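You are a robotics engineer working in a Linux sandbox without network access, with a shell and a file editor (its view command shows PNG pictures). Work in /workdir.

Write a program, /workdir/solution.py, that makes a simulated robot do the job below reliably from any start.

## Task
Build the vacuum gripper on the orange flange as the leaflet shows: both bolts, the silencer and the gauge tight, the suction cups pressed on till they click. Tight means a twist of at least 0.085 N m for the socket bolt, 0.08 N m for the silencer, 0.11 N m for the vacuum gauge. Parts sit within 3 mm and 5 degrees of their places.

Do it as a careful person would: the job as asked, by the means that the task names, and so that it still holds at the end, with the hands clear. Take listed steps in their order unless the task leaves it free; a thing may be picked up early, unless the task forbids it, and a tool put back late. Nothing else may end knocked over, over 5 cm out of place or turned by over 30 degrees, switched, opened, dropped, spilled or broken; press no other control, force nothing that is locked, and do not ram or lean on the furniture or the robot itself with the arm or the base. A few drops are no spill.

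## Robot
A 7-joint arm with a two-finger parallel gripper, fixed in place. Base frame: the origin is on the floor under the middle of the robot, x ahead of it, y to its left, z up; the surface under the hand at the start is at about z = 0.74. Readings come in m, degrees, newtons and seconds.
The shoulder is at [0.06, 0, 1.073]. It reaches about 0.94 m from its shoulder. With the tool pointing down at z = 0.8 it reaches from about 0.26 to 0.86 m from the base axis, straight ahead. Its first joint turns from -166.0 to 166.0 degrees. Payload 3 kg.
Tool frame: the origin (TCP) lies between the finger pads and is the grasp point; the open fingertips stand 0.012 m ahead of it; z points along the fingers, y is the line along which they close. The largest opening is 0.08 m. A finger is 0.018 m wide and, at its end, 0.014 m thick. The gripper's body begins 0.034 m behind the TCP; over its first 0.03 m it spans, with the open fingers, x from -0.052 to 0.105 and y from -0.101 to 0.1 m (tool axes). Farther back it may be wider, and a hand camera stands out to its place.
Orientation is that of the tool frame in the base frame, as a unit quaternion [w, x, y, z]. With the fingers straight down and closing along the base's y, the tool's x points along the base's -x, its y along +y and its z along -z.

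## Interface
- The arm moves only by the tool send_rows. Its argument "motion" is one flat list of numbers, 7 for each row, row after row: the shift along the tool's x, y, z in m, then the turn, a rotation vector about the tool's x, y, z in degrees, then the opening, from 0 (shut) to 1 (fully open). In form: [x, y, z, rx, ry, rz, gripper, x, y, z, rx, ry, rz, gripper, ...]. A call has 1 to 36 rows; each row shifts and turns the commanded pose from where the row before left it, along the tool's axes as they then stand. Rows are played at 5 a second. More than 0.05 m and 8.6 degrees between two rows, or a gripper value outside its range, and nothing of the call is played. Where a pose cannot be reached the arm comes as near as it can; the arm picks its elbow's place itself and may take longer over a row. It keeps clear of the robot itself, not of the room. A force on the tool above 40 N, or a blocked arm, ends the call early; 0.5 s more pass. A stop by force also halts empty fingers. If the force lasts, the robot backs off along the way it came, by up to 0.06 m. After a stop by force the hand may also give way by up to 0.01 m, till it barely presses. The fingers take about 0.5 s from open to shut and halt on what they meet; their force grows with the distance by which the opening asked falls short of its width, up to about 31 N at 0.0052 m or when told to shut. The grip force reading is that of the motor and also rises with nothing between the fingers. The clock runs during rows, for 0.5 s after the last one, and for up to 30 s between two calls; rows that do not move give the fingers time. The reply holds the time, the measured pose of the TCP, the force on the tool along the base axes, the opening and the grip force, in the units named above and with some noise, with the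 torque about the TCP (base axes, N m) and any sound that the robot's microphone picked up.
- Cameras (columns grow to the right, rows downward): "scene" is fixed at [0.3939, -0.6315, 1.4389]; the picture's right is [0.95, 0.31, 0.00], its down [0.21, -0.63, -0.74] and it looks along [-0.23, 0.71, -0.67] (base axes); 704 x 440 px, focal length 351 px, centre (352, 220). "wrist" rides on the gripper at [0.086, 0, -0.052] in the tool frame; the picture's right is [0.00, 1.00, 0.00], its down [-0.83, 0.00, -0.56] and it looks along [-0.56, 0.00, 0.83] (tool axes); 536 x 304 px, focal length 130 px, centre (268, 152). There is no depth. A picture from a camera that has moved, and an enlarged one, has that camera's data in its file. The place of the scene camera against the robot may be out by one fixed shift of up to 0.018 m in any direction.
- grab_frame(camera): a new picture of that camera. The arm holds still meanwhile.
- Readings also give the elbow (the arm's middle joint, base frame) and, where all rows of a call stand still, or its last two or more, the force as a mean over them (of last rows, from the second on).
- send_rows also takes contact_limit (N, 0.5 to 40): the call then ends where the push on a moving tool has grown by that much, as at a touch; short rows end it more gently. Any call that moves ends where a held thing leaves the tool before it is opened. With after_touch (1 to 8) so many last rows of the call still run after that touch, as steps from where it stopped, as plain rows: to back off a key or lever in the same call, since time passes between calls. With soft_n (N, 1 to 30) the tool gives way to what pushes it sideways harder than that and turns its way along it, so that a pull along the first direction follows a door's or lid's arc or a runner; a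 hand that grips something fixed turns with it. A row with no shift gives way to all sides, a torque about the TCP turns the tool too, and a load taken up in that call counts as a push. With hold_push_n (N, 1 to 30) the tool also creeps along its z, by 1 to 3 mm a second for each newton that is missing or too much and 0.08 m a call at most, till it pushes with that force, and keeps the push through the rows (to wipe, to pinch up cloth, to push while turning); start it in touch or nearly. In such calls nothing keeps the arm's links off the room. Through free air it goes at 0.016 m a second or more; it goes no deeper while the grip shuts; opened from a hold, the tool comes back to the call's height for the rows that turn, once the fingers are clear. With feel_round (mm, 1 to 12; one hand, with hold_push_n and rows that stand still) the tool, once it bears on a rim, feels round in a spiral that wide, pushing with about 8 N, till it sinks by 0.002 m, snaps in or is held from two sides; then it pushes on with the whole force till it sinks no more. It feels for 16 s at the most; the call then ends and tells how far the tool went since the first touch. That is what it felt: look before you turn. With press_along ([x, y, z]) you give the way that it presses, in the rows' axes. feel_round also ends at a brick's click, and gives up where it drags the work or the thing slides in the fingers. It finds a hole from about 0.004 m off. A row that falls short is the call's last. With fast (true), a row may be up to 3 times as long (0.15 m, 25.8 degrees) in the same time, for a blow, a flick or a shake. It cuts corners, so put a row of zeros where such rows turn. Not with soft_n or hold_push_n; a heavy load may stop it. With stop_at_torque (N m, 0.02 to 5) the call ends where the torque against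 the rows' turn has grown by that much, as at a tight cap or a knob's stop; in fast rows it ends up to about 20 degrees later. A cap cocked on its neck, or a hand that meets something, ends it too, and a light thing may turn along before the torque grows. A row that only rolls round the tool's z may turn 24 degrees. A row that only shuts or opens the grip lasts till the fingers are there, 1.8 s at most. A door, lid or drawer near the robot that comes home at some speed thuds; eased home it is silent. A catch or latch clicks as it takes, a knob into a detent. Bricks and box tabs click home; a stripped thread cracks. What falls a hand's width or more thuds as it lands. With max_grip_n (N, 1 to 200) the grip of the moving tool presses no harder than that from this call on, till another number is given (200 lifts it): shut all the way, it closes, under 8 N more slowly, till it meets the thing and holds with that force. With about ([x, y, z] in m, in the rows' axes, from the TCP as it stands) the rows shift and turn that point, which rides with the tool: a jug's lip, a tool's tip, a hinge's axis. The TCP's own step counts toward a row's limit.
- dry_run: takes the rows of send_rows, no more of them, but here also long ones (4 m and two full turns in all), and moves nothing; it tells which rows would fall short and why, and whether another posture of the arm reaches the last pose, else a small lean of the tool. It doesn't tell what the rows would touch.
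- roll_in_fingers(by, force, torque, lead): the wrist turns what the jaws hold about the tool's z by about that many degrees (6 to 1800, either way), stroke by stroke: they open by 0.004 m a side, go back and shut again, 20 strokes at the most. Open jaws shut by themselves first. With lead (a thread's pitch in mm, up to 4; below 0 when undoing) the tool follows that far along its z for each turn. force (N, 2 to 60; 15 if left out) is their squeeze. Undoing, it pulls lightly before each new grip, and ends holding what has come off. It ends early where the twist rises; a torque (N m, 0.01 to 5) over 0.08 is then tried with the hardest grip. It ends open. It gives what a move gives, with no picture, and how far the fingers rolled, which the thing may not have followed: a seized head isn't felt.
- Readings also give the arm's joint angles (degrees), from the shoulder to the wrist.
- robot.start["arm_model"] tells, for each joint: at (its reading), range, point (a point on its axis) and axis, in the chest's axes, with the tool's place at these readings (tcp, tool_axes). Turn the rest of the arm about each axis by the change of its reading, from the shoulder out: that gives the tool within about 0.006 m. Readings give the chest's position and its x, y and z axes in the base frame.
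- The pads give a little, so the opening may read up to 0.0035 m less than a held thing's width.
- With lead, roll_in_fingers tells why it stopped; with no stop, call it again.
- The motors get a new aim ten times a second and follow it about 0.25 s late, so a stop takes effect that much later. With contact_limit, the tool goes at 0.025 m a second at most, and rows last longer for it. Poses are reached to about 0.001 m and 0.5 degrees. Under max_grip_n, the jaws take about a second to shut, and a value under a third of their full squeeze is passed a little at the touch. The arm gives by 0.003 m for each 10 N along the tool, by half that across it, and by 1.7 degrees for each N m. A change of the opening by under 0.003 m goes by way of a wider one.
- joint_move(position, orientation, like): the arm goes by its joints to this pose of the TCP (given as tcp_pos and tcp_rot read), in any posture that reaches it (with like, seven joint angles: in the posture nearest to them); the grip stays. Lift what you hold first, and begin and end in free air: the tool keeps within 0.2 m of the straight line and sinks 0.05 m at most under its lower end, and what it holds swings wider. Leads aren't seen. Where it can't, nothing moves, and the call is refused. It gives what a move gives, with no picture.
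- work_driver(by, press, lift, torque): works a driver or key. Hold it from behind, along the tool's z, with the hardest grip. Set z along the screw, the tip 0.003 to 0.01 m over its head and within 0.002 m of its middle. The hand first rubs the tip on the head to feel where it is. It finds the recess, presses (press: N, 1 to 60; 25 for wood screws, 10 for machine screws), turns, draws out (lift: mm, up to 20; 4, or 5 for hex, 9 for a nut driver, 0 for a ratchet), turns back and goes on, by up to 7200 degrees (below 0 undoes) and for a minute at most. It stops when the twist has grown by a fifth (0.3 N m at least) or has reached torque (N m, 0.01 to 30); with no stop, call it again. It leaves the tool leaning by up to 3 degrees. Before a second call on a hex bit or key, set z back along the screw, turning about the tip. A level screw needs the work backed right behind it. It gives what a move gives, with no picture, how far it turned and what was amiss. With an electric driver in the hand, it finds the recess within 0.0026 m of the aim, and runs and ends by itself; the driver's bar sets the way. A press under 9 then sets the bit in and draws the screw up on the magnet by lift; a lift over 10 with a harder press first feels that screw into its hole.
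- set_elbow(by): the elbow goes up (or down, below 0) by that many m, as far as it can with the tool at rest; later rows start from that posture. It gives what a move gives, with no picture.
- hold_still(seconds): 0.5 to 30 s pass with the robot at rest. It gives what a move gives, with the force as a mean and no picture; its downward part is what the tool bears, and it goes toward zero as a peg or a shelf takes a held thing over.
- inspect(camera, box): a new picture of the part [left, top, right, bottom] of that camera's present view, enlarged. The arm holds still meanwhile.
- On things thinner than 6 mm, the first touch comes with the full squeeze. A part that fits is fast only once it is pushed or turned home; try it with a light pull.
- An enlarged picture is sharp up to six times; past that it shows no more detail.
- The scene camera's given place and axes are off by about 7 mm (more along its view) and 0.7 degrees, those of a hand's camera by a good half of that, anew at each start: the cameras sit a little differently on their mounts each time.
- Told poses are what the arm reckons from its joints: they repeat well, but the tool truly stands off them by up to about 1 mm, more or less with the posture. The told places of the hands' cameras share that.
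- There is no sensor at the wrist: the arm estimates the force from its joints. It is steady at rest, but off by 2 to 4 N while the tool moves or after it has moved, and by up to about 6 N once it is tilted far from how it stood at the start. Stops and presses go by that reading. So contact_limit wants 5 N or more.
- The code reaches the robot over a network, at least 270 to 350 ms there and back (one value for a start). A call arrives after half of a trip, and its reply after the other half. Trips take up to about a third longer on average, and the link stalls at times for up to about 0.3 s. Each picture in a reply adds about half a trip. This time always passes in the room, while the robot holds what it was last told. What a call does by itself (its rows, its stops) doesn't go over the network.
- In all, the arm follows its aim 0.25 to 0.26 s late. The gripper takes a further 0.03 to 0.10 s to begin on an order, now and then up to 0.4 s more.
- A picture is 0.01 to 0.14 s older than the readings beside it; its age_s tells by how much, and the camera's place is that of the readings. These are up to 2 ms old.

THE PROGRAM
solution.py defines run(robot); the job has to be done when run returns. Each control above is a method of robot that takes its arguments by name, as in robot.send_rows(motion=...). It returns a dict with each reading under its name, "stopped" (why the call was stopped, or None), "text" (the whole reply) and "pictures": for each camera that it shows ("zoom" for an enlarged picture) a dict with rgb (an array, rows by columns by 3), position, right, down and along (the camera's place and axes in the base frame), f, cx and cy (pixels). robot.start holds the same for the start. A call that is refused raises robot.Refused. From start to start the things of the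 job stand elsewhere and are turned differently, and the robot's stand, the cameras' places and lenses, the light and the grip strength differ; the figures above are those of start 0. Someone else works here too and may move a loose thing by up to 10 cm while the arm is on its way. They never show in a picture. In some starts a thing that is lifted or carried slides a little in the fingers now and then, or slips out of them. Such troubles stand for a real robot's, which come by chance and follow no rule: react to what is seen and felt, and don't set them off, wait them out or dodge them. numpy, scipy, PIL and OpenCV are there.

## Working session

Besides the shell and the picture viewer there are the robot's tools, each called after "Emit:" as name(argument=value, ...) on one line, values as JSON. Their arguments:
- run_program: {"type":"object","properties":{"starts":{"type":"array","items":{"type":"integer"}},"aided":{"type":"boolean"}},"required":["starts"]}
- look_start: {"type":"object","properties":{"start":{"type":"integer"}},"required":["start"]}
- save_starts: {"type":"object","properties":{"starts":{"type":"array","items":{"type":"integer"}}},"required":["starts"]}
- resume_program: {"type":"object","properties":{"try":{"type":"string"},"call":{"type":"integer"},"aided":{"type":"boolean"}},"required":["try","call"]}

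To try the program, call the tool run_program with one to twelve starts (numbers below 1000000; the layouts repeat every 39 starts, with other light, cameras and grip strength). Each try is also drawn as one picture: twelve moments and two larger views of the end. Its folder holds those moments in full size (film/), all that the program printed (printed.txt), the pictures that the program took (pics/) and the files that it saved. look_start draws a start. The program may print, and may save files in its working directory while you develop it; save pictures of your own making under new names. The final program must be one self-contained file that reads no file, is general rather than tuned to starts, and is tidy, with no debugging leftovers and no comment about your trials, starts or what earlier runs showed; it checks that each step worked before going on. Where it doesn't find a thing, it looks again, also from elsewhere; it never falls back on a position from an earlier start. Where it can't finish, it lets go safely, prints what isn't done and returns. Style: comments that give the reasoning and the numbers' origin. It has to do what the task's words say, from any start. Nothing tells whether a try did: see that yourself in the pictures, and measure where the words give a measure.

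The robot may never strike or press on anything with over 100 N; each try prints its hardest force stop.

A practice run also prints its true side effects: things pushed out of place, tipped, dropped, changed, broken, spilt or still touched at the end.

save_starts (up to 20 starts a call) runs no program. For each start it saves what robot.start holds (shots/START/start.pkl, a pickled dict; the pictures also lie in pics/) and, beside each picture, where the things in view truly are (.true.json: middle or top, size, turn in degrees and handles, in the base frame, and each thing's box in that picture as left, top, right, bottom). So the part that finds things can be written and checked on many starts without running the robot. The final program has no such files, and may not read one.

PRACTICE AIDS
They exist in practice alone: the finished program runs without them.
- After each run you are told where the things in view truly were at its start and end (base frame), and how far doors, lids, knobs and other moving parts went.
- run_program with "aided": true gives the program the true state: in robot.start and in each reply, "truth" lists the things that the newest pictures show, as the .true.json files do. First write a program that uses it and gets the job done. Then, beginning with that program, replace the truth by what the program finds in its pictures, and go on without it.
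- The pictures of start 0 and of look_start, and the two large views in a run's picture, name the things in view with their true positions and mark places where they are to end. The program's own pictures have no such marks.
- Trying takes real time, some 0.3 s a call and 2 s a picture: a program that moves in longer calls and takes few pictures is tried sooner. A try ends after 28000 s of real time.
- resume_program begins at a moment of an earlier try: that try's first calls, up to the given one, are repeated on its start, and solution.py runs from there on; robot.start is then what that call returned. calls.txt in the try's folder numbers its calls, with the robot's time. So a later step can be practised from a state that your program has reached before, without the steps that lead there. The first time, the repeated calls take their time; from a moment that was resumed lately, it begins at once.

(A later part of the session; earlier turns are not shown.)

```bash
cd /workdir && cat src/90_job.py
```

```text
# ---------------------------------------------------------------- the job

# Heights of the parts' undersides over the plate's, from the sizes of the parts and their holes:
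# where they first meet the plate, where those with a thread rest before they are turned, and where they end.
BOLT_ENTRY, BOLT_RESTING, BOLT_SEAT = 7.0, -15.0, -19.0
CARTRIDGE_ENTRY, CARTRIDGE_SEAT = 26.5, 7.0
SILENCER_ENTRY, SILENCER_RESTING, SILENCER_SEAT = 43.0, 23.2, 20.0
GAUGE_ENTRY, GAUGE_RESTING, GAUGE_SEAT = 37.6, 35.2, 32.1
CUP_ENTRY, CUP_SEAT = 46.5, 40.3
SMALL_PARTS = (bolt_kind, cartridge_kind, silencer_kind, gauge_kind, cup_kind)
ALL_ROUND = np.arange(0, 360, 5)
UPRIGHT_REACH = 797  # from the shoulder, with the fingers straight down and the elbow not quite straight


class Job(Handler):
    """The leaflet's steps, each with its check."""

    def __init__(self, robot):
        super().__init__(robot)
        self.plate = None  # once it is built in
        self.key_facing = None  # how the key's handle was turned when it was found
        self.homes = {}  # where the things stood that have been slid aside

    # -- getting hold of a part

    def move_away(self, thing):
        """Carry a thing to a free place. False if the hand cannot get at it."""
        plan = self.plan_grasp(thing)
        if plan:
            self.pick(thing, plan)
        if self.held:
            self.put_down()
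        return bool(plan)

    def make_room(self, thing, most_lean=90):
        """Take one step toward getting at a thing. False if nothing would help."""
        neighbours = [other for other in self.others(thing)
                      if other.kind in SMALL_PARTS + (disc_kind,) and not other.mounted]
        neighbours = sorted(neighbours, key=lambda other: np.linalg.norm(other.middle - thing.middle))[:4]
        if self.plan_grasp(thing, self.others(*neighbours), most_lean):
            for count in (1, 2, 3, 4):
                for away in itertools.combinations(neighbours, count):
                    if self.plan_grasp(thing, self.others(*away), most_lean) and any(map(self.move_away, away)):
                        return True
        if thing.kind is plate_kind and self.distance(thing) > UPRIGHT_REACH:
            return self.draw_nearer(thing, thing, thing, most_lean, neighbours)
        # The key stands 100 mm tall, so it shuts off what lies behind it from a leaning hand.
        return any(self.draw_nearer(key, self.block(), thing, most_lean, neighbours) for key in self.loose(key_kind)
                   if np.linalg.norm(key.middle - thing.middle) < 180 and self.in_its_hole(key))

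    def draw_nearer(self, thing, foot, wanted, most_lean, movable):
        """Slide a thing on its foot just far enough to get at the `wanted` one, or move a part out of its way."""
        inward = azimuth(self.arm.shoulder - thing.middle)
        steps = [place(turn(z=inward + swing), (by, 0, 0))
                 for by in (25, 40, 55, 70, 85) for swing in (0, 25, -25, 50, -50)]

        def helps(step):
            moved = {mover: Thing(mover.kind, shift(*step) @ mover.pose) for mover in (thing, foot)}
            then = [moved.get(other, other) for other in self.others(*movable)]
            return self.plan_grasp(moved.get(wanted, wanted), then, most_lean)

        # It may come a little less far than the hand, so 8 mm are kept in reserve.
        return any(self.may_slide(thing, foot, step) and helps(step) and helps(step * (1 - 8 / np.linalg.norm(step)))
                   and self.work_along(thing, foot, step)
                   for step in sorted(steps, key=lambda step: len(self.in_the_way((thing, foot), step))))

    def may_slide(self, thing, foot, step):
        """Whether all that is in the way of a slide can be got out of it."""
        return all(other.kind in SMALL_PARTS + (board_kind,) and not other.mounted
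                   for other in self.in_the_way((thing, foot), step))

    def work_along(self, thing, foot, step):
        """Slide a thing by `step`, or first get one thing out of its way. False if neither can be done."""
        blockers, ahead = self.in_the_way((thing, foot), step), 40 * step / np.linalg.norm(step)
        if blockers:
            return any(self.move_away(other) if other.kind in SMALL_PARTS
                       else self.may_slide(other, other, ahead) and self.work_along(other, other, ahead)
                       for other in blockers)
        plan = self.plan_slide(thing, foot, step)
        if plan:
            self.homes.setdefault(thing.kind.name, thing.middle)
            self.slide(thing, plan, step)
        return bool(plan)

    def fetch(self, kind, pose, yaws):
        """Take a loose part so that it can be put at `pose`, regrasping as needed. Returns the hand's yaw there."""
        def placing(thing, grip):
            # A cup held at more of a slant would swing in the fingers when it is pressed.
            if abs(upright_lean(grip)) > (32 if kind is cup_kind else LEAN_LIMIT) or abs(grip[1, 2]) > 0.1:
                return []
            # The plate hides the flange unless the camera looks past one of its long sides.
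            if kind is plate_kind and abs(grip[1, 0]) < 0.75:
                return []
            return self.plan_placing(thing, grip, pose, yaws)

        def suits(grip):
            # A round part is held alike from all sides, which saves most of the reckoning.
            alike = tuple(np.round(grip[:3, 2:] if len(yaws) > 1 else grip, 2).flat)
            if alike not in tried:
                tried[alike] = placing(thing, grip)
            return tried[alike]

        # Each round takes a part, or clears the way to one; a part on its head takes three rounds to right.
        for _ in range(12):
            if self.held:
                if self.held.kind is kind and not self.grasp.rough:
                    for yaw in placing(self.held, self.grip):
                        return yaw
                self.put_down()
            loose = sorted(self.loose(kind), key=lambda thing: (
                not thing.perched, round(tilt_of(thing.pose) / 45), np.linalg.norm(thing.middle - pose[:3, 3])))
            if not loose:
                raise Trouble(f"no loose {kind.name} is to be seen")
            lean, tried = 30 if kind is plate_kind else 90, {}
            for thing in loose:
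                plan = self.plan_grasp(thing, most_lean=lean, suits=suits) or self.plan_grasp(thing, most_lean=lean)
                if plan:
                    self.pick(thing, plan)
                    break
            else:
                if not any(self.make_room(thing, lean) for thing in loose):
                    raise Trouble(f"the hand cannot get at the {kind.name}")
        raise Trouble(f"no way was found to hold the {kind.name} upright")

    def clear_under_plate(self):
        """Move the parts that the hand could not well reach when their turn has come."""
        plate = Thing(plate_kind, raised(self.flange.pose, DISC.length))
        fittings = [Thing(kind, plate.pose @ shift(*seat)) for kind, seat in (
            (silencer_kind, (0, 0, SILENCER_SEAT)), (gauge_kind, (*PORT_PLACE, GAUGE_SEAT)),
            *((cup_kind, (*stem, CUP_SEAT)) for stem in STEM_PLACES))]

        def hemmed_in(thing):
            fixed = [other for other in self.others() if other.kind not in SMALL_PARTS + (plate_kind,)] + [plate]
            fixed += fittings * (thing.kind is cup_kind) + fittings[:1] * (thing.kind is gauge_kind)
            return not self.plan_grasp(thing, fixed, most_lean=20)

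        for _ in range(10):
            near = [thing for thing in self.others() if thing.kind in SMALL_PARTS
                    and np.linalg.norm((thing.middle - plate.middle)[:2]) < 300]
            if self.held or not any(self.move_away(part) or self.make_room(part) for part in filter(hemmed_in, near)):
                return

    # -- putting it in

    def insert(self, base, seat, entry, yaw, force):
        """Put the held part on its seat in `base`; the depth reached, or a cup's click, tells that it is in."""
        arm, kind = self.arm, self.held.kind

        def short():
            return arm.pose[2, 3] - tool[2, 3]

        def home():
            return any("snap" in sound for sound in arm.sounds) if kind is cup_kind else short() < 1.5

        for attempt in range(3):
            tool = self.bring(base, seat, entry, yaw)
            arm.sounds.clear()
            # The arm gives by 0.3 mm a newton, so it has to aim that far past the seat.
            arm.lower(raised(tool, -0.25 * force), force)
            if not home() and short() < 2.5 and kind is cup_kind:
                # The cup is on its stem but has not clicked; 35 N stays under the robot's own stop at 40.
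                arm.lower(raised(tool, -10), 35)
                if short() < 0.7:
                    return
            if not home() and attempt:
                # It has missed the hole twice: feel for that in a small spiral.
                arm.leave_to("send_rows", motion=[0.0] * 7 * 5, hold_push_n=min(force, 24), feel_round=3,
                             press_along=[float(value) for value in -arm.aim[2, :3]])
            if home():
                return
            arm.go(raised(arm.aim, 20), speed=30)
        raise Trouble(f"the {kind.name} does not go in")

    def height_over(self, base, thing, highest):
        """How high a part stands on `base`, seen from the hand's present place; None if it does not show."""
        pose = Fit(base.kind.shape, base.pose, [self.look_at(base.body)], (1, 1, 1, 0, 0, 0.3), self.near(base)).pose
        guess = pose @ invert(base.pose) @ thing.pose
        view, near = self.look_at(thing.body, (thing.kind.shape, raised(guess, highest))), self.near(thing)
        guesses = [best_of(thing.kind.shape, [raised(guess, by) for by in span(low, high, 0.4)], [view], near)
                   for low, high in ((-5, 5), (-5, highest))]
        fit = max((Fit(thing.kind.shape, guess, [view], (0.3, 0.3, 2, 0.5, 0.5, 0), near) for guess in guesses),
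                  key=lambda fit: fit.support)
        return (invert(pose) @ fit.pose)[2, 3] if fit.support > 0.4 else None

    def confirm(self, base, thing, entry):
        """See that a part is at its seat, from a second side if need be."""
        arm, wanted = self.arm, (invert(base.pose) @ thing.pose)[2, 3]
        for swing in (0, 70, -140):
            if swing or np.linalg.norm((arm.pose[:3, 3] - thing.middle)[:2]) > 50:
                self.travel(hand_pose((*thing.middle[:2], FLANGE_TOP + 130), yaw_of(arm.pose) + swing))
            height = self.height_over(base, thing, entry + 2)
            # The task allows 3 mm, of which one is left for the error of the measurement.
            if height is not None and abs(height - wanted) < 2.0:
                return
        thing.mounted = False
        if height is None:
            self.things.remove(thing)
        else:
            thing.pose, thing.perched = raised(thing.pose, height - wanted), True
        raise Trouble(f"the {thing.kind.name} is not at its seat")

    def built_in(self, kind, pose):
        """The part of this kind that has already been put in at `pose`, or None."""
        return next((thing for thing in self.things if thing.kind is kind and thing.mounted
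                     and np.linalg.norm((thing.pose - pose)[:2, 3]) < 8), None)

    def mount(self, kind, base, seat, entry, yaws=ALL_ROUND, force=12):
        """Fetch a part, put it at `seat` on `base`, which it meets at the height `entry`, and check it."""
        thing, entry = self.built_in(kind, base.pose @ seat), entry - seat[2, 3]
        if not thing:
            yaw = self.fetch(kind, base.pose @ seat, yaws)
            try:
                self.insert(base, seat, entry, yaw, force)
            except Trouble:
                # If it has left the fingers right over its seat, it may well be there.
                if self.arm.width > 3 or np.linalg.norm((self.arm.pose - base.pose @ seat)[:2, 3]) > 25:
                    raise
            thing = self.let_go()
            thing.pose, thing.mounted = base.pose @ seat, True
            self.withdraw(55)
            if kind is cup_kind and "pop" in " ".join(self.arm.sounds).split("snap")[-1]:
                thing.mounted, thing.perched = False, True
                raise Trouble("the suction cup has popped off again")
        self.confirm(base, thing, entry)
        return thing

    # -- the leaflet's steps

    def fit_disc(self):
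        # Disc and plate go on only one way round, and first meet the dowels 24 mm over the flange.
        self.mount(disc_kind, self.flange, np.eye(4), 24, [None])

    def fit_plate(self):
        if self.loose(plate_kind):
            self.clear_under_plate()
        self.plate = self.mount(plate_kind, self.flange, shift(z=DISC.length), 24, [None], 14)

    def set_bolt(self, x, y):
        # The fingers pass the boss only with the camera side facing away from it.
        outward = azimuth(self.plate.pose[:3, :2] @ (x, y))
        self.mount(bolt_kind, self.plate, shift(x, y, BOLT_RESTING), BOLT_ENTRY, outward + span(-30, 30, 5), force=8)

    def take_key(self):
        """Hold the key along the tool's axis. If it has slid or was lying, stand it in its hole and take it anew."""
        for _ in range(10):
            if self.held:
                self.check_grip()
                if not self.holds(key_kind) or self.grasp.rough:
                    self.put_down()
                elif np.hypot(*self.grip[:2, 3]) > 4 or self.grip[2, 3] > HANDLE_LEVEL + 5 or tilt_of(self.grip) < 177:
                    self.return_key()
                else:
                    return
            if not self.loose(key_kind):
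                raise Trouble("the hex key is not to be seen")
            key = self.loose(key_kind)[0]
            # The robot turns a key about the tool's axis, so the hand must not lean when it takes a standing one.
            lean = 0 if is_standing_key(key) else 90
            plan = (self.plan_grasp(key, most_lean=lean, suits=lambda grip: can_stand(key_kind, grip))
                    or self.plan_grasp(key, most_lean=lean))
            if self.key_facing is None:
                self.key_facing = azimuth(key.pose[:, 0])
            if plan:
                self.pick(key, plan)
            elif not self.make_room(key, lean):
                break
        raise Trouble("the hand cannot get hold of the hex key")

    def in_its_hole(self, key):
        """Whether the key stands in the drilled block, where it has some play."""
        pose = invert(self.block().pose @ KEY_SEAT) @ key.pose
        return np.linalg.norm(pose[:3, 3]) < 10 and tilt_of(pose) < 20

    def turn_back(self, key):
        """The turn that brings the key's handle, which is alike at both ends, back to how it was found."""
        return wrap(2 * (self.key_facing - azimuth(key.pose[:, 0]))) / 2

    def block(self):
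        for block in self.loose(block_kind):
            return block
        raise Trouble("the drilled block is not to be seen")

    def tighten_bolt(self, x, y):
        """Drive the bolt until the twist has risen twice running, with its head down on the plate."""
        arm, plate = self.arm, self.plate
        head, tight = shift(x, y, BOLT_RESTING + BOLT.length), 0
        for _ in range(14):
            self.take_key()
            if np.linalg.norm((arm.pose @ self.grip - plate.pose @ head)[:3, 3]) > 20:
                yaws = self.plan_placing(self.held, self.grip, raised(plate.pose @ head, 5), ALL_ROUND)
                if not yaws:
                    raise Trouble("there is no room for the key over the bolt")
                self.bring(plate, head, 3, yaws[0])
            else:
                above = holding(self.grip, raised(plate.pose @ head, 4), yaw_of(arm.pose))
                arm.go(raised(above, 7), speed=30)
                arm.home_in(above, UP, self.grip[:3, 3], within=0.7)
            # 0.25 N m is three times what is asked, and well over the wrist's own friction of 0.1.
            reply = arm.leave_to("work_driver", by=3600, press=10, lift=5, torque=0.25)
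            tip = (invert(plate.pose) @ arm.pose @ self.grip)[2, 3]
            # At the end the tip stands some 4 mm deep in a head that bears on the plate.
            seated = "twist" in (reply["stopped"] or "") and tip < BOLT_SEAT + BOLT.length - 2.5
            tight = tight + 1 if seated else 0
            arm.go(raised(arm.aim, 8), speed=20)
            if tight > 1 and reply["turned"] < 30:
                return arm.go(raised(arm.aim, 25), speed=50)
        raise Trouble("the bolt does not come tight")

    def return_key(self):
        """Stand the held key in its hole: turned as it was found, if the hand can get there so."""
        block, yaws = self.block(), [None]
        facing = azimuth(self.held.pose[:, 0]) + self.turn_back(self.held)
        seat = KEY_SEAT @ turn(z=facing - azimuth((block.pose @ KEY_SEAT)[:, 0]))
        if tilt_of(self.grip) < 165 or not self.arm.posture(holding(self.grip, block.pose @ seat, None)):
            yaws = self.plan_placing(self.held, self.grip, block.pose @ seat, ALL_ROUND)
        if not yaws:
            raise Trouble("there is no room to stand the hex key in its hole")
        self.insert(block, seat, 17, yaws[0], force=7)
        self.let_go()
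        self.withdraw(50)

    def put_key_back(self):
        """Leave the key in its hole, turned to within half of the 30 degrees that the task allows."""
        for _ in range(3):
            if self.holds(key_kind) and not self.grasp.rough:
                self.return_key()
            keys = [] if self.held else self.loose(key_kind)
            if any(self.in_its_hole(key) and abs(self.turn_back(key)) < 15 for key in keys):
                return
            self.take_key()
        raise Trouble("the hex key does not stand as it was found")

    def fit_cartridge(self):
        self.mount(cartridge_kind, self.plate, shift(z=CARTRIDGE_SEAT), CARTRIDGE_ENTRY, force=14)

    def twist_home(self, opening):
        """Turn a seated part on with the hardest grip, and open without turning back. Returns the twist that it bore.

        Rolling may end a few degrees back from the seat, so the last turn is made by hand.
        """
        arm = self.arm

        def step():
            arm.play([arm.aim @ turn(z=2), arm.aim @ turn(z=4)])
            return arm.reply["moment"][2]

        # The reading includes the wrist's own friction, which shows while the fingers are open.
        idle = np.mean([step() for _ in range(3)][1:])
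        arm.jaws(0, 200)
        twists = [0.0]
        # 0.2 N m, read twice running, is well over what the task asks of either part.
        while len(twists) < 9 and min(twists[-2:]) < 0.2:
            twists.append(step() - idle)
        arm.jaws(opening)
        return np.mean(twists[-2:])

    def screw_on(self, kind, x, y, entry, resting, seat, lead, torque):
        """Set a part on its thread and turn it down, until it bears more than `torque` and shows at its seat."""
        arm, plate, grasp = self.arm, self.plate, GRASPS[kind]
        thing = (self.built_in(kind, plate.pose @ shift(x, y))
                 or self.mount(kind, plate, shift(x, y, resting), entry, force=8))
        # It is taken anew, square and centred, since the wrist turns it about the tool's axis.
        points = self.obstacles()
        tools = [grasp.tool(plate.pose @ shift(x, y, (resting + seat) / 2 + 1), yaw, 0) for yaw in ALL_ROUND]
        tool = min((tool for tool in tools if -150 < arm.wrist_turn(tool) < 60),
                   key=lambda tool: self.strain(tool) - min(self.room(tool, grasp.opening, points), 4))
        arm.opening = grasp.opening
        self.travel(raised(tool, 25))
        arm.home_in(tool, UP)
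        tool = raised(tool, (seat - resting) / 2)
        for _ in range(5):
            # The wrist's own friction adds 0.1 N m to what the robot feels.
            reply = arm.leave_to("roll_in_fingers", by=1440, force=15, torque=torque + 0.1, lead=lead)
            arm.jaws(grasp.opening)
            arm.go(raised(arm.aim, 12), raised(tool, 12), speed=40)
            arm.home_in(tool, UP)
            borne = self.twist_home(grasp.opening) if reply["stopped"] else 0
            if borne > torque + 0.05:
                break
        self.withdraw(55)
        thing.pose = plate.pose @ shift(x, y, seat)
        height = self.height_over(plate, thing, 6)
        if borne <= torque + 0.05 or height is None or height > seat + 1.2:
            raise Trouble(f"the {kind.name} does not come tight")

    def fit_silencer(self):
        self.screw_on(silencer_kind, 0, 0, SILENCER_ENTRY, SILENCER_RESTING, SILENCER_SEAT, lead=1.4, torque=0.08)

    def fit_gauge(self):
        self.screw_on(gauge_kind, *PORT_PLACE, GAUGE_ENTRY, GAUGE_RESTING, GAUGE_SEAT, lead=1.0, torque=0.11)

    def press_cup(self, x, y):
        self.mount(cup_kind, self.plate, shift(x, y, CUP_SEAT), CUP_ENTRY, force=28)

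    def slide_back(self, kind):
        """If the key with its block, or the peg board, was slid aside, slide it back to where it was found."""
        for _ in range(5 if kind.name in self.homes else 0):
            if not self.loose(kind):
                raise Trouble(f"the {kind.name} is not to be seen")
            thing = self.loose(kind)[0]
            foot, step = self.block() if kind is key_kind else thing, (self.homes[kind.name] - thing.middle) * [1, 1, 0]
            if np.linalg.norm(step) < 10:
                return
            # The way back is the way it came, so only what is met past the first 10 mm counts.
            plan = not self.in_the_way((thing, foot), step, 10) and self.plan_slide(thing, foot, step)
            if not plan:
                raise Trouble(f"the {foot.kind.name} cannot be slid back to its place")
            self.slide(thing, plan, step)

    # -- the whole

    def steps(self):
        """Name, method and arguments of each step, in the leaflet's order."""
        yield "finding the flange", self.find_flange, ()
        yield "looking over the bench", self.survey, ()
        yield "the adapter disc", self.fit_disc, ()
        yield "the gripper plate", self.fit_plate, ()
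        for number, spot in enumerate(BOLT_PLACES, 1):
            yield f"putting in bolt {number}", self.set_bolt, spot
        for number, spot in enumerate(BOLT_PLACES, 1):
            yield f"tightening bolt {number}", self.tighten_bolt, spot
        yield "putting the key back", self.put_key_back, ()
        yield "the ejector cartridge", self.fit_cartridge, ()
        yield "the silencer", self.fit_silencer, ()
        yield "the vacuum gauge", self.fit_gauge, ()
        for number, spot in enumerate(STEM_PLACES, 1):
            yield f"suction cup {number}", self.press_cup, spot
        yield "putting the block back", self.slide_back, (key_kind,)
        yield "putting the peg board back", self.slide_back, (board_kind,)

    def recover(self, thorough=False):
        """After trouble: get clear, see what is in the fingers and look over the bench again."""
        arm = self.arm
        arm.leave_to("hold_still", seconds=1.0)
        with contextlib.suppress(Trouble):
            self.withdraw(40)
        self.untwist()
        if self.held:
            try:
                self.check_grip()
            except Trouble:
                if arm.width > 3:
                    self.put_down()
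                else:
                    self.things.remove(self.held)
                    self.held = None
        if not self.held:
            arm.jaws(60)
        if self.flange:
            self.survey(thorough)
        # The trouble may have come from the way that a part is held, so a small one is taken afresh.
        if self.held and self.held.kind in SMALL_PARTS:
            self.put_down()

    def attempt(self, name, step, given):
        """Do one step, with a fresh look after each trouble. False if six goes do not get it done."""
        for count in range(6):
            try:
                if count:
                    self.recover(thorough=count > 1)
                step(*given)
                return True
            except (Trouble, self.arm.robot.Refused) as trouble:
                print(f"{name}: {trouble}")
        return False

    def give_up(self):
        """Leave nothing in the fingers."""
        for way in (self.recover, self.return_key if self.holds(key_kind) else self.put_down):
            try:
                if self.held:
                    way()
            except (Trouble, self.arm.robot.Refused) as trouble:
                print(f"letting go: {trouble}")

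    def work(self):
        """Go through the steps as far as they work, and end with the hand clear."""
        steps = list(self.steps())
        while steps and self.attempt(*steps[0]):
            steps.pop(0)
        if self.held:
            self.give_up()
        self.arm.play(self.arm.line(raised(self.arm.aim, 60), 100))
        print("Not done: " + ", ".join(name for name, _, _ in steps) if steps else "The gripper is built.")


def run(robot):
    Job(robot).work()
```

```bash
cd /workdir && grep -n -i "trouble\|step\|fell short\|work_driver" runs/051_start152/log.txt | cut -c1-260 | head -90
```

```text
88:!! TROUBLE the socket bolt has been moved ['clear_under_plate', 'move_away', 'put_down', 'check_bench']
111:!! TROUBLE the socket bolt has been moved ['fetch', 'pick', 'close_on', 'check_bench']
156:!! TROUBLE the socket bolt is no longer where it was seen ['fetch', 'pick', 'close_on', 'look_again']
431:  t=1039.3 work_driver {'by': 3600, 'press': 10, 'lift': 5, 'torque': 0.25} 
435:  t=1110.7 work_driver {'by': 3600, 'press': 10, 'lift': 5, 'torque': 0.25} 
439:  t=1167.0 work_driver {'by': 3600, 'press': 10, 'lift': 5, 'torque': 0.25} STOP:the twist has grown
443:  t=1193.0 work_driver {'by': 3600, 'press': 10, 'lift': 5, 'torque': 0.25} STOP:the twist has grown
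454:  t=1275.7 work_driver {'by': 3600, 'press': 10, 'lift': 5, 'torque': 0.25} 
458:  t=1334.5 work_driver {'by': 3600, 'press': 10, 'lift': 5, 'torque': 0.25} STOP:the twist has grown
460:!! TROUBLE the arm did not get where it was sent (it fell short) ['run', 'work', 'attempt', 'tighten_bolt']
485:  t=1395.4 work_driver {'by': 3600, 'press': 10, 'lift': 5, 'torque': 0.25} STOP:the twist has grown
489:  t=1417.7 work_driver {'by': 3600, 'press': 10, 'lift': 5, 'torque': 0.25} STOP:the twist has grown
```

View /workdir/runs/051_start152/film.png

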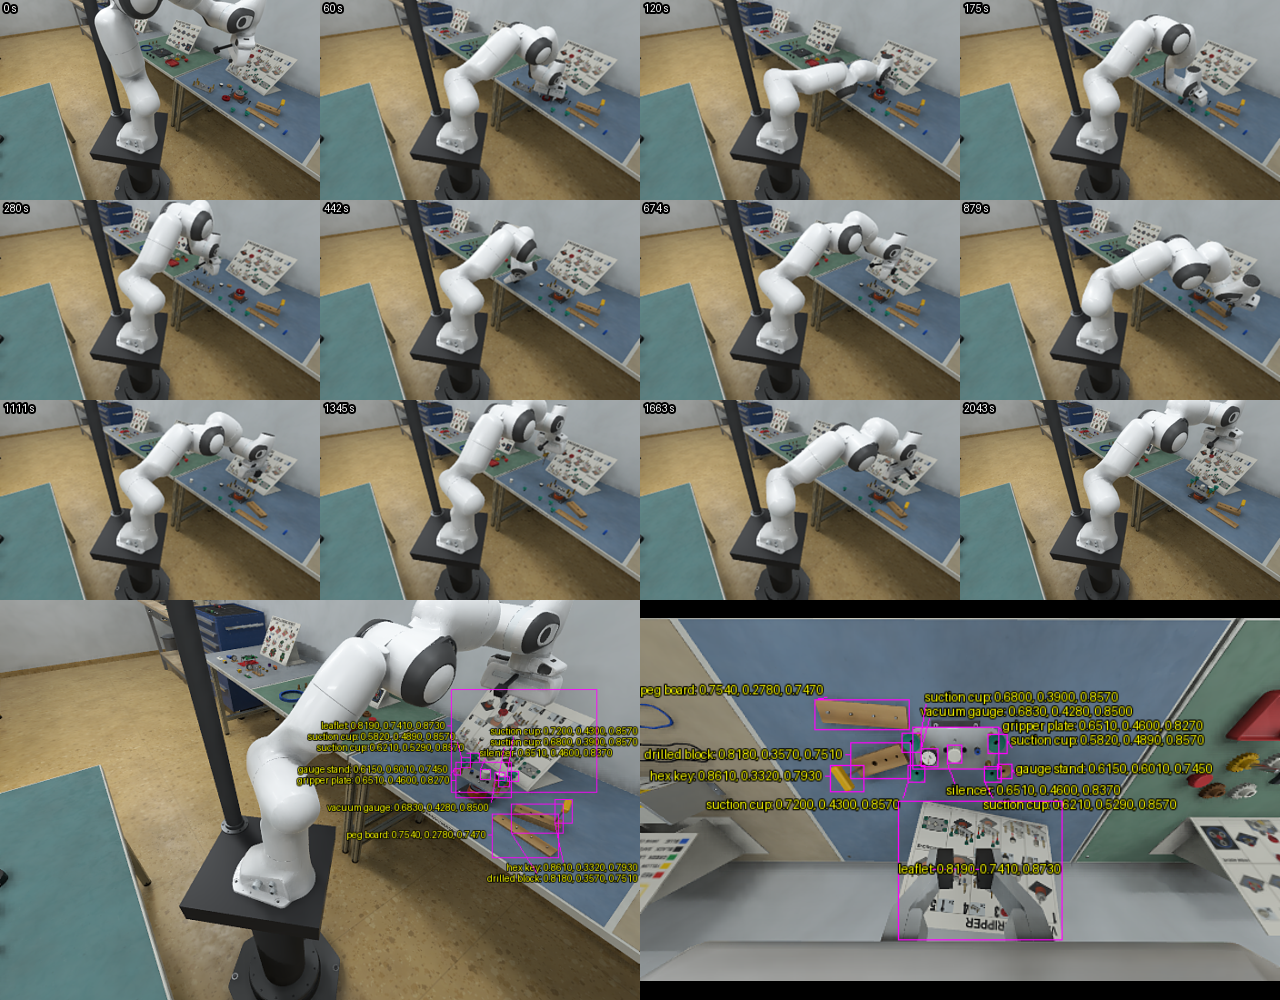

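```bash
cd /workdir && sed -n 445,495p runs/051_start152/log.txt | cut -c1-400
```

```text
==== 7 tightening bolt 2 t=1196 call=681 [  14.   51.   35.   69.  -28.   69. -158.]
 o170 check_grip KEY 0.93 [ 0.2  0.8  0.3  0.5 -0.1  0.4]
> bring gripper plate t=1196 call=682
 o171 check_grip KEY 0.94 [ 0.5 -0.8 -0.1 -0.5 -0.4  0.4]
 o172 bring PLATE 0.83 [-0.1  0.4  0.1  0.   0.   0.1]
 o173 check_grip KEY 0.92 [ 0.5 -0.9  0.  -0.6 -0.3  0.4]
 o174 bring PLATE 0.79 [ 0.1 -0.2  0.1  0.   0.  -0. ]
  home_in [-0.27 -0.25 -0.87] 7.1s
 o175 check_grip KEY 0.90 [ 0.5 -1.4  0.1 -0.9 -0.3  0.3]
  t=1275.7 work_driver {'by': 3600, 'press': 10, 'lift': 5, 'torque': 0.25} 
     tcp_pos: [0.6364, 0.4733, 0.908]; wrist_force: [-0.3, 2.4, -0.8]; moment: [-0.45, 0.15, -0.07]; width: 0.0175; grasp_force: 28.4; turned: 744.0
 o176 check_grip KEY 0.87 [-1.5  1.6  0.3  1.   1.   0.3]
  home_in [ 0.21 -0.36  0.03] 3.7s
  t=1334.5 work_driver {'by': 3600, 'press': 10, 'lift': 5, 'torque': 0.25} STOP:the twist has grown
     tcp_pos: [0.6363, 0.4726, 0.8998]; wrist_force: [0.3, 1.8, 0.2]; moment: [-0.21, 0.24, 0.08]; width: 0.0175; grasp_force: 28.3; turned: 698.0; stopped: the twist has grown
!! TROUBLE the arm did not get where it was sent (it fell short) ['run', 'work', 'attempt', 'tighten_bolt']
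> recover  t=1337 call=704
 o177 check_grip KEY 0.92 [-1.4  2.1  0.2  1.4  1.   0.3]
> survey t=1341
     drilled block [740. 339. 751.] tilt 0 0.00
     peg board [682. 248. 748.] tilt 0 0.00
     gauge stand [615. 602. 745.] tilt 0 0.00
     suction cup [580. 373. 753.] tilt 0 0.00
     suction cup [580. 300. 753.] tilt 0 0.00
     suction cup [516. 411. 753.] tilt 0 0.00
     suction cup [414. 510. 753.] tilt 0 0.00
     vacuum gauge [546. 583. 754.] tilt 0 0.00
     silencer [311. 612. 754.] tilt 0 0.00
     ejector cartridge [835. 159. 758.] tilt 0 0.00
     hex key [757. 292. 793.] tilt 1 0.00
 o179 check_grip KEY 0.90 [-0.9 -0.9 -0.1 -0.6  0.5  0.3]
> bring gripper plate t=1357 call=728
 o180 check_grip KEY 0.87 [ 0.  -1.8  0.1 -1.1 -0.1  0.1]
 o181 bring PLATE 0.79 [ 0.1  0.  -0.2  0.   0.   0. ]
 o182 check_grip KEY 0.80 [-0.2 -2.1  0.1 -1.3  0.1  0.1]
 o183 check_grip KEY 0.85 [-0.4  0.1 -0.1  0.1  0.2 -0.2]
 o184 bring PLATE 0.80 [ 0.1 -0.1  0.2  0.   0.  -0. ]
  home_in [ 0.06 -0.07 -0.25] 10.0s
 o185 check_grip KEY 0.79 [-0.2 -2.2  0.1 -1.4  0.1  0.1]
 o186 check_grip KEY 0.84 [-0.2 -0.4 -0.  -0.1  0.1 -0.3]
  t=1395.4 work_driver {'by': 3600, 'press': 10, 'lift': 5, 'torque': 0.25} STOP:the twist has grown
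     tcp_pos: [0.638, 0.4729, 0.8996]; wrist_force: [-0.2, 1.8, 0.1]; moment: [-0.16, 0.16, 0.11]; width: 0.0175; grasp_force: 28.0; turned: 5.0; stopped: the twist has grown
 o187 check_grip KEY 0.87 [-1.  -2.4  0.2 -1.5  0.6  0.3]
  home_in [0.15 0.39 0.13] 3.7s
  t=1417.7 work_driver {'by': 3600, 'press': 10, 'lift': 5, 'torque': 0.25} STOP:the twist has grown
     tcp_pos: [0.6361, 0.4724, 0.8998]; wrist_force: [-0.5, 2.3, 0.0]; moment: [-0.33, 0.13, 0.01]; width: 0.0175; grasp_force: 27.9; turned: 5.0; stopped: the twist has grown
==== 8 putting the key back t=1420 call=752 [ 26.  44.  18.  76. -13.  60. -68.]
> bring drilled block t=1420 call=752
 o188 check_grip KEY 0.87 [-0.8 -2.4  0.1 -1.5  0.5  0.4]
 o189 bring BLOCK 1.00 [-0.1 -0.1  0.3  0.   0.  -0. ]
 o190 check_grip KEY 0.86 [-0.5 -2.1  0.1 -1.3  0.3  0.4]
```

```bash
cd /workdir && cat src/10_geometry.py src/20_arm.py src/30_camera.py
```

```text
"""Build the vacuum gripper on the orange flange, in the order of the leaflet.

The hand camera is calibrated on the flange and then looks over the bench. Things are found by
their colours, and measured by fitting their outlines to close-ups: before they are gripped, in
the fingers, and over their seats. Each step is checked by sight, depth, twist or sound. After
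any trouble the bench is looked over again and the step is tried anew.

Lengths are in mm and angles in degrees; only the calls to the robot use metres.
A pose is a 4 x 4 matrix. A part's own frame has its origin in the middle of its
underside, with z up as it stands in the finished gripper.
"""
import contextlib
import itertools

import cv2
import numpy as np
from scipy import ndimage
from scipy.spatial import cKDTree
from scipy.spatial.transform import Rotation

BENCH = 740.0  # height of the bench, from the robot's description
UP = np.array([0.0, 0.0, 1.0])


class Trouble(Exception):
    """A step did not work; the text says what was seen or felt."""


# ---------------------------------------------------------------- poses

def shift(x=0.0, y=0.0, z=0.0):
    pose = np.eye(4)
    pose[:3, 3] = x, y, z
    return pose


def turn(x=0.0, y=0.0, z=0.0):
    """The pose of a rotation vector."""
    pose = np.eye(4)
    pose[:3, :3] = cv2.Rodrigues(np.radians([x, y, z]))[0]
    return pose


def nudge(six):
    """The pose of a shift (three numbers) and a rotation vector (three more)."""
    return shift(*six[:3]) @ turn(*six[3:])


def invert(pose):
    back = np.eye(4)
    back[:3, :3] = pose[:3, :3].T
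    back[:3, 3] = -pose[:3, 3] @ pose[:3, :3]
    return back


def place(pose, points):
    return np.asarray(points, float) @ pose[:3, :3].T + pose[:3, 3]


def rotation_of(pose):
    return Rotation.from_matrix(pose[:3, :3]).as_rotvec(degrees=True)


def gap(a, b):
    """Distance and angle between two poses."""
    step = invert(a) @ b
    return np.linalg.norm(step[:3, 3]), np.linalg.norm(rotation_of(step))


def azimuth(vector):
    return np.degrees(np.arctan2(vector[1], vector[0]))


def wrap(angle, low=-180.0):
    """The same angle within the full turn that begins at `low`."""
    return (angle - low) % 360.0 + low


def tilt_of(pose):
    return np.degrees(np.arccos(np.clip(pose[2, 2], -1, 1)))


def hand_pose(at, yaw, lean=0.0):
    """Fingers down at `at`, the camera side facing `yaw` and raised by `lean`."""
    return shift(*at) @ turn(z=yaw) @ turn(x=180) @ turn(y=lean)


def yaw_of(tool):
    """Where the camera side faces; read off the closing line, which stays level."""
    return azimuth(tool[:3, 1]) + 90.0


def raised(pose, by):
    return shift(z=by) @ pose


def backed(tool, by):
    """The tool drawn back along its fingers."""
    return tool @ shift(z=-by)


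def grid(*axes):
    return np.stack(np.meshgrid(*axes, indexing="ij"), -1)


def span(low, high, step):
    """Even steps from `low` to `high`, none longer than `step`."""
    return np.linspace(low, high, max(2, int(np.ceil(abs(high - low) / step)) + 1))


# ---------------------------------------------------------------- the arm

class Arm:
    """Moves in base coordinates, on top of the robot's relative rows."""

    def __init__(self, robot):
        self.robot = robot
        start = robot.start
        model = start["arm_model"]
        chest = 1000 * np.array(start["chest position"])
        self.rest = np.array(model["at"])
        self.limits = np.array(model["range"])
        self.axes = np.array(model["axis"])
        self.pivots = 1000 * np.array(model["point"]) + chest
        self.rest_tool = shift(*(1000 * np.array(model["tcp"]) + chest))
        self.rest_tool[:3, :3] = np.array(model["tool_axes"]).T
        self.shoulder = self.pivots[0]
        self.sounds, self.cut = [], 0.0
        self.note(start)
        self.aim = self.pose.copy()  # the commanded pose, from which the next row counts
        self.opening = 80.0

    def note(self, reply):
        """Take over the readings of a reply."""
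        self.reply = reply
        w, x, y, z = reply["tcp_rot"]
        self.pose = shift(*(1000 * np.array(reply["tcp_pos"])))
        self.pose[:3, :3] = Rotation.from_quat([x, y, z, w]).as_matrix()
        self.width = 1000 * reply["width"]
        self.force = np.array(reply.get("mean force", reply["wrist_force"]))
        self.sounds += [str(reply["heard"])] if "heard" in reply else []
        # The wrist turns from -209 to 119 degrees; paths cut the circle in the gap between.
        # With the elbow swung aside the gap lies elsewhere, so the cut keeps clear of the present pose.
        now = wrap(self.wrist_turn(self.pose), reply["joint angles"][6] - 180)
        self.cut = np.clip(-225, now - 350, now - 10)
        return reply

    def call(self, name, **given):
        return self.note(getattr(self.robot, name)(**given))

    # -- kinematics, for planning only

    def forward(self, angles):
        """The tool's pose, and the joints' pivots and axes, at these joint angles."""
        chain, pivots, axes = np.eye(4), [], []
        for axis, pivot, by in zip(self.axes, self.pivots, angles - self.rest):
            pivots.append(place(chain, pivot))
            axes.append(chain[:3, :3] @ axis)
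            joint = turn(*(axis * by))
            joint[:3, 3] = pivot - joint[:3, :3] @ pivot
            chain = chain @ joint
        return chain @ self.rest_tool, np.array(pivots), np.array(axes)

    def bearing(self, tool):
        """The direction in which a pose lies from the shoulder."""
        return azimuth(tool[:3, 3] - self.shoulder)

    def swung(self, tool, bearing):
        """The same pose, swung round the shoulder to this bearing."""
        return shift(*self.shoulder) @ turn(z=bearing - self.bearing(tool)) @ shift(*-self.shoulder) @ tool

    def wrist_turn(self, tool):
        """About what the last joint reads at this pose."""
        return wrap(self.bearing(tool) + 180 - yaw_of(tool), self.cut)

    def posture(self, tool):
        """Joint angles and pivots for a pose with the elbow up, or None if it is out of easy reach."""
        angles = np.array([self.bearing(tool), 25, 0, 100, 0, 60, self.wrist_turn(tool)])
        # The third joint swings the elbow aside, which it does only as far as it must.
        damping = np.diag([25.0, 25, 4000, 25, 200, 25, 25])
        for _ in range(30):
            now, pivots, axes = self.forward(angles)
            miss = np.r_[tool[:3, 3] - now[:3, 3], 300 * np.radians(rotation_of(tool @ invert(now)))]
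            if np.linalg.norm(miss) < 0.5:
                break
            effect = np.c_[np.cross(axes, now[:3, 3] - pivots), 300 * axes]
            step = np.linalg.solve(effect @ effect.T + damping, effect @ miss)
            angles += np.degrees(step) * min(1.0, 0.5 / np.abs(step).max())
        else:
            return None
        inside = (angles > self.limits[:, 0] + 5).all() and (angles < self.limits[:, 1] - 5).all()
        # The arm is straight when its elbow reads 27 degrees. A forearm rolled far may flip a wrist bent little.
        easy = angles[3] > 38 and abs(angles[4]) < (68 if angles[5] > 45 else 55)
        return (angles, pivots) if inside and easy else None

    # -- moving

    def between(self, start, goal, steps):
        """Poses along a straight line; the hand turns the way round that its wrist allows."""
        yaws = yaw_of(start), yaw_of(goal)
        swing = wrap(self.bearing(goal) - self.bearing(start))
        spin = swing - self.wrist_turn(goal) + self.wrist_turn(start)
        first, last = (turn(z=-yaw) @ shift(*-pose[:3, 3]) @ pose for yaw, pose in zip(yaws, (start, goal)))
        tip = rotation_of(invert(first) @ last)
        count = steps(np.linalg.norm(goal[:3, 3] - start[:3, 3]), abs(spin) + np.linalg.norm(tip))
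        return [shift(*(start[:3, 3] + part * (goal[:3, 3] - start[:3, 3]))) @ turn(z=yaws[0] + part * spin)
                @ first @ turn(*(part * tip)) for part in np.arange(1, count + 1) / count]

    def rows(self, poses):
        """The robot's rows for going through these poses."""
        steps = [invert(before) @ pose for before, pose in zip([self.aim, *poses], poses)]
        return np.ravel([[*step[:3, 3] / 1000, *rotation_of(step), self.opening / 80] for step in steps]).tolist()

    def meets_itself(self, *poses):
        """Whether the robot's own body is in the way through these poses; nothing moves."""
        return "robot's body" in self.robot.dry_run(motion=self.rows(poses))["text"]

    def play(self, poses, **options):
        """Send poses as rows. Returns why the robot stopped, or None."""
        for begin in range(0, len(poses), 36):
            batch = poses[begin:begin + 36]
            motion, self.aim = self.rows(batch), batch[-1]
            reply = self.call("send_rows", motion=motion, **options)
            if reply["stopped"] or "out of reach" in reply["text"]:
                self.aim = self.pose.copy()
                return reply["stopped"] or "it is out of reach"
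        return None

    def leave_to(self, name, **given):
        """Call a control that moves the hand by itself, and take over where it ends."""
        reply = self.call(name, **given)
        self.aim = self.pose.copy()
        return reply

    def line(self, goal, speed, start=None):
        """Rows to the goal at `speed` mm a second; the robot plays five a second, of 8.6 degrees at most."""
        return self.between(self.aim if start is None else start, goal,
                            lambda far, angle: max(1, int(np.ceil(max(5 * far / speed, angle / 8.0)))))

    def go(self, *goals, speed=150.0):
        """Move through free air; a miss of over 6 mm, where 1 is usual, means that something is amiss."""
        poses = []
        for goal in goals:
            poses += self.line(goal, speed, poses[-1] if poses else None)
        stopped = self.play(poses)
        if not stopped and not self.arrived():
            self.call("hold_still", seconds=0.5)
            if not self.arrived() and np.linalg.norm(self.force) < 9:
                # Nothing is in the way, so the robot's aim has drifted from the one kept here.
                self.aim = self.pose.copy()
                stopped = self.play(self.line(goals[-1], 30))
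        if stopped or not self.arrived(6.0):
            self.aim = self.pose.copy()
            raise Trouble(f"the arm did not get where it was sent ({stopped or 'it fell short'})")

    def lag(self):
        """How far the hand stands sideways from its aim."""
        return (self.aim - self.pose)[:3, 3] * [1, 1, 0]

    def home_in(self, goal, back, point=(0, 0, 0), within=0.35):
        """Come in, against the direction `back`, so that `point` of the tool really stands where the goal has it.

        Friction leaves the joints up to 2 mm off their aim, and tiny moves stick. The miss stays
        the same during a descent, so it is read off and the descent is repeated with it allowed for.
        """
        bias = self.lag()
        for attempt in range(5):
            self.go(shift(*bias) @ goal, speed=20)
            miss = place(self.pose, point) - place(goal, point)
            if (np.hypot(*miss[:2]) < within + 0.08 * attempt and abs(miss[2]) < 1.0) or attempt == 4:
                return
            bias -= miss
            self.go(shift(*(bias + 7 * back)) @ goal, speed=35)

    def lower(self, goal, force, speed=12.0):
        """Go straight down to the goal's height, or until something pushes back with `force`."""
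        self.play(self.line(raised(self.aim, goal[2, 3] - self.aim[2, 3]), speed), contact_limit=force)

    def arrived(self, within=2.5):
        """Whether the hand is at its aim; a degree counts as 2.7 mm, which it makes at the wrist."""
        far, angle = gap(self.pose, self.aim)
        return far < within and angle < within / 2.7

    def jaws(self, opening, force=None):
        """Set the fingers; an opening of 0 grips with `force` newtons."""
        self.opening = float(np.clip(opening, 0, 80))
        self.play([self.aim] * 2, **({"max_grip_n": force} if force else {}))


# ---------------------------------------------------------------- pictures

class View:
    """One picture with its camera. The camera's axes are right, down and along."""

    def __init__(self, picture, correction=np.eye(4)):
        self.rgb = picture["rgb"]
        self.focal = picture["f"]
        self.centre = np.array([picture["cx"], picture["cy"]]) - 0.5  # pixel 0 spans 0 to 1
        self.told = shift(*(1000 * picture["position"]))
        axes = np.stack([picture["right"], picture["down"], picture["along"]], 1)
        self.told[:3, :3] = Rotation.from_matrix(axes).as_matrix()
        self.pose = self.told @ correction
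        self.smooth = cv2.GaussianBlur(self.rgb.astype(np.float32), (0, 0), 0.7)
        self.last_gradient = None, None

    def gradient(self, blur):
        """The gradient after so many pixels of blur, with its angle doubled so that its sign does not matter."""
        if self.last_gradient[0] != blur:
            image = cv2.GaussianBlur(self.smooth, (0, 0), max(0.3, blur))
            dx, dy = (cv2.Sobel(image, cv2.CV_32F, *order) * (1 + blur) / 8 for order in ((1, 0), (0, 1)))
            self.last_gradient = blur, np.dstack([(dx * dx - dy * dy).sum(2), 2 * (dx * dy).sum(2)])
        return self.last_gradient[1]

    def project(self, points, camera=None):
        camera = self.pose if camera is None else camera
        local = (points - camera[:3, 3]) @ camera[:3, :3]
        return self.centre + self.focal * local[..., :2] / np.maximum(local[..., 2:], 1e-3)

    def shows(self, pixels, border=2):
        height, width = self.rgb.shape[:2]
        return ((pixels >= border) & (pixels <= [width - 1 - border, height - 1 - border])).all(-1)

    def sample(self, image, pixels):
        """Values of an image of this view's size at a two-dimensional array of pixels."""
        return cv2.remap(image, pixels.astype(np.float32), None, cv2.INTER_LINEAR, borderMode=cv2.BORDER_REPLICATE)


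class HandCamera:
    """The wrist camera. `mount` is its told place on the hand; `correction` takes that to the true one."""

    def __init__(self, arm):
        self.arm, self.correction = arm, np.eye(4)
        picture = arm.robot.start["pictures"]["wrist"]
        self.focal, self.centre = picture["f"], np.array([picture["cx"], picture["cy"]])
        self.size = np.array(picture["rgb"].shape[1::-1], float)
        self.mount = self.first_mount = invert(arm.pose) @ View(picture).told
        self.misses = {}

    def note(self, picture):
        """The hand's pose reads some 0.2 mm out, anew in each posture, so the mount is a median over all pictures."""
        view = View(picture, self.correction)
        miss = invert(self.arm.pose @ self.first_mount) @ view.told
        self.misses[self.arm.reply["t"]] = [*miss[:3, 3], *rotation_of(miss)]
        self.mount = self.first_mount @ nudge(np.median(list(self.misses.values()), 0))
        return view

    def pixels(self, points, tool):
        """Where points would show in the whole picture with the hand at `tool`."""
        local = place(invert(tool @ self.mount @ self.correction), points)
        return self.centre + self.focal * local[..., :2] / np.maximum(local[..., 2:], 1e-3)

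    def whole(self):
        return self.note(self.arm.robot.grab_frame(camera="wrist")["pictures"]["wrist"])

    def part(self, low, high):
        """An enlarged part of the picture; past six times there is no more detail."""
        size = self.size * np.clip(((high - low) / self.size).max(), 1 / 6, 1)
        low = np.clip((low + high - size) / 2, 0, self.size - size)
        box = [int(round(value)) for value in (*low, *(low + size))]
        return self.note(self.arm.robot.inspect(camera="wrist", box=box)["pictures"]["zoom"])

    def mosaic(self):
        """The picture down to the fingers, put together from four parts enlarged 8/3 times."""
        tiles = [[self.arm.robot.inspect(camera="wrist", box=[left, top, left + 201, top + 114])["pictures"]["zoom"]
                  for left in (67, 268)] for top in (0, 114)]
        rgb = np.vstack([np.hstack([tile["rgb"] for tile in row]) for row in tiles])
        return self.note({**tiles[0][0], "rgb": rgb})

    def close_up(self, points):
        pixels = np.clip(self.pixels(points, self.arm.pose), 0, self.size)
        return self.part(pixels.min(0), pixels.max(0))

    def tool_at(self, view):
        """Where the hand stood for a picture."""
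        return view.told @ invert(self.mount)
```

```bash
cd /workdir && cat blob.sh; grep -n "====\|TROUBLE" runs/050_start122/log.txt | cut -c1-200; grep -n "vacuum gauge \[" runs/051_start122/log.txt runs/050_start122/log.txt | head
```

```text
#!/bin/bash
# blob.sh RUN STEP : make dev/blob.py, print call number
python3 - "$@" <<'P'
import sys,glob,zlib,base64,pickle
d=(glob.glob(f'/workdir/runs/{sys.argv[1]}')+glob.glob(f'/workdir/runs/{sys.argv[1]}*'))[0]; b=open(f'{d}/state{int(sys.argv[2]):02d}.pkl','rb').read()
open('/workdir/dev/blob.py','w').write("BLOB='%s'\n"%base64.b64encode(zlib.compress(b)).decode()); print(d,'call',pickle.loads(b)['calls'])
P
1:==== 0 finding the flange t=0 call=0 [ 60. -39.  61. 135.  36.  71. 100.]
2:==== 1 looking over the bench t=47 call=28 [  59.   31.   26.  107.  -19.   46. -168.]
19:==== 2 the adapter disc t=68 call=48 [78. 39.  9. 70. -6. 72. -3.]
46:==== 3 the gripper plate t=114 call=73 [ 84.  31.  -1. 107.   1.  41.  37.]
121:==== 4 putting in bolt 1 t=277 call=166 [ 72.  29.  12. 107.  -8.  45.  28.]
146:==== 5 putting in bolt 2 t=315 call=195 [ 54.  34.  30. 104. -22.  49. -61.]
169:==== 6 tightening bolt 1 t=355 call=226 [ 72.  29.  14. 108.  -9.  44.  75.]
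200:==== 7 tightening bolt 2 t=556 call=273 [  38.   36.   50.  104.  -34.   56. -112.]
223:==== 8 putting the key back t=742 call=304 [  41.   35.   50.  105.  -33.   56. -112.]
234:==== 9 the ejector cartridge t=765 call=319 [ 54.  50.  16.  73. -15.  60.  16.]
256:==== 10 the silencer t=807 call=347 [ 52.  33.  35. 105. -24.  50. -27.]
292:==== 11 the vacuum gauge t=958 call=400 [ 80.  27.   3. 106.  -2.  47. -25.]
297:!! TROUBLE the vacuum gauge is no longer where it was seen ['fetch', 'pick', 'close_on', 'look_again']
310:!! TROUBLE the hand cannot get at the vacuum gauge ['fit_gauge', 'screw_on', 'mount', 'fetch']
323:!! TROUBLE the hand cannot get at the vacuum gauge ['fit_gauge', 'screw_on', 'mount', 'fetch']
336:!! TROUBLE the hand cannot get at the vacuum gauge ['fit_gauge', 'screw_on', 'mount', 'fetch']
349:!! TROUBLE the hand cannot get at the vacuum gauge ['fit_gauge', 'screw_on', 'mount', 'fetch']
362:!! TROUBLE the hand cannot get at the vacuum gauge ['fit_gauge', 'screw_on', 'mount', 'fetch']
runs/051_start122/log.txt:14:     vacuum gauge [ 32. 765. 754.] tilt 0 0.00
runs/051_start122/log.txt:80:     vacuum gauge [ 33. 765. 754.] tilt 0 0.00
runs/050_start122/log.txt:14:     vacuum gauge [ 32. 765. 754.] tilt 0 0.00
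runs/050_start122/log.txt:80:     vacuum gauge [ 32. 765. 754.] tilt 0 0.00
runs/050_start122/log.txt:308:     vacuum gauge [-61. 769. 754.] tilt 180 0.00
runs/050_start122/log.txt:310:!! TROUBLE the hand cannot get at the vacuum gauge ['fit_gauge', 'screw_on', 'mount', 'fetch']
runs/050_start122/log.txt:321:     vacuum gauge [-61. 770. 754.] tilt 180 0.00
runs/050_start122/log.txt:323:!! TROUBLE the hand cannot get at the vacuum gauge ['fit_gauge', 'screw_on', 'mount', 'fetch']
runs/050_start122/log.txt:334:     vacuum gauge [-61. 769. 754.] tilt 180 0.00
runs/050_start122/log.txt:336:!! TROUBLE the hand cannot get at the vacuum gauge ['fit_gauge', 'screw_on', 'mount', 'fetch']
```

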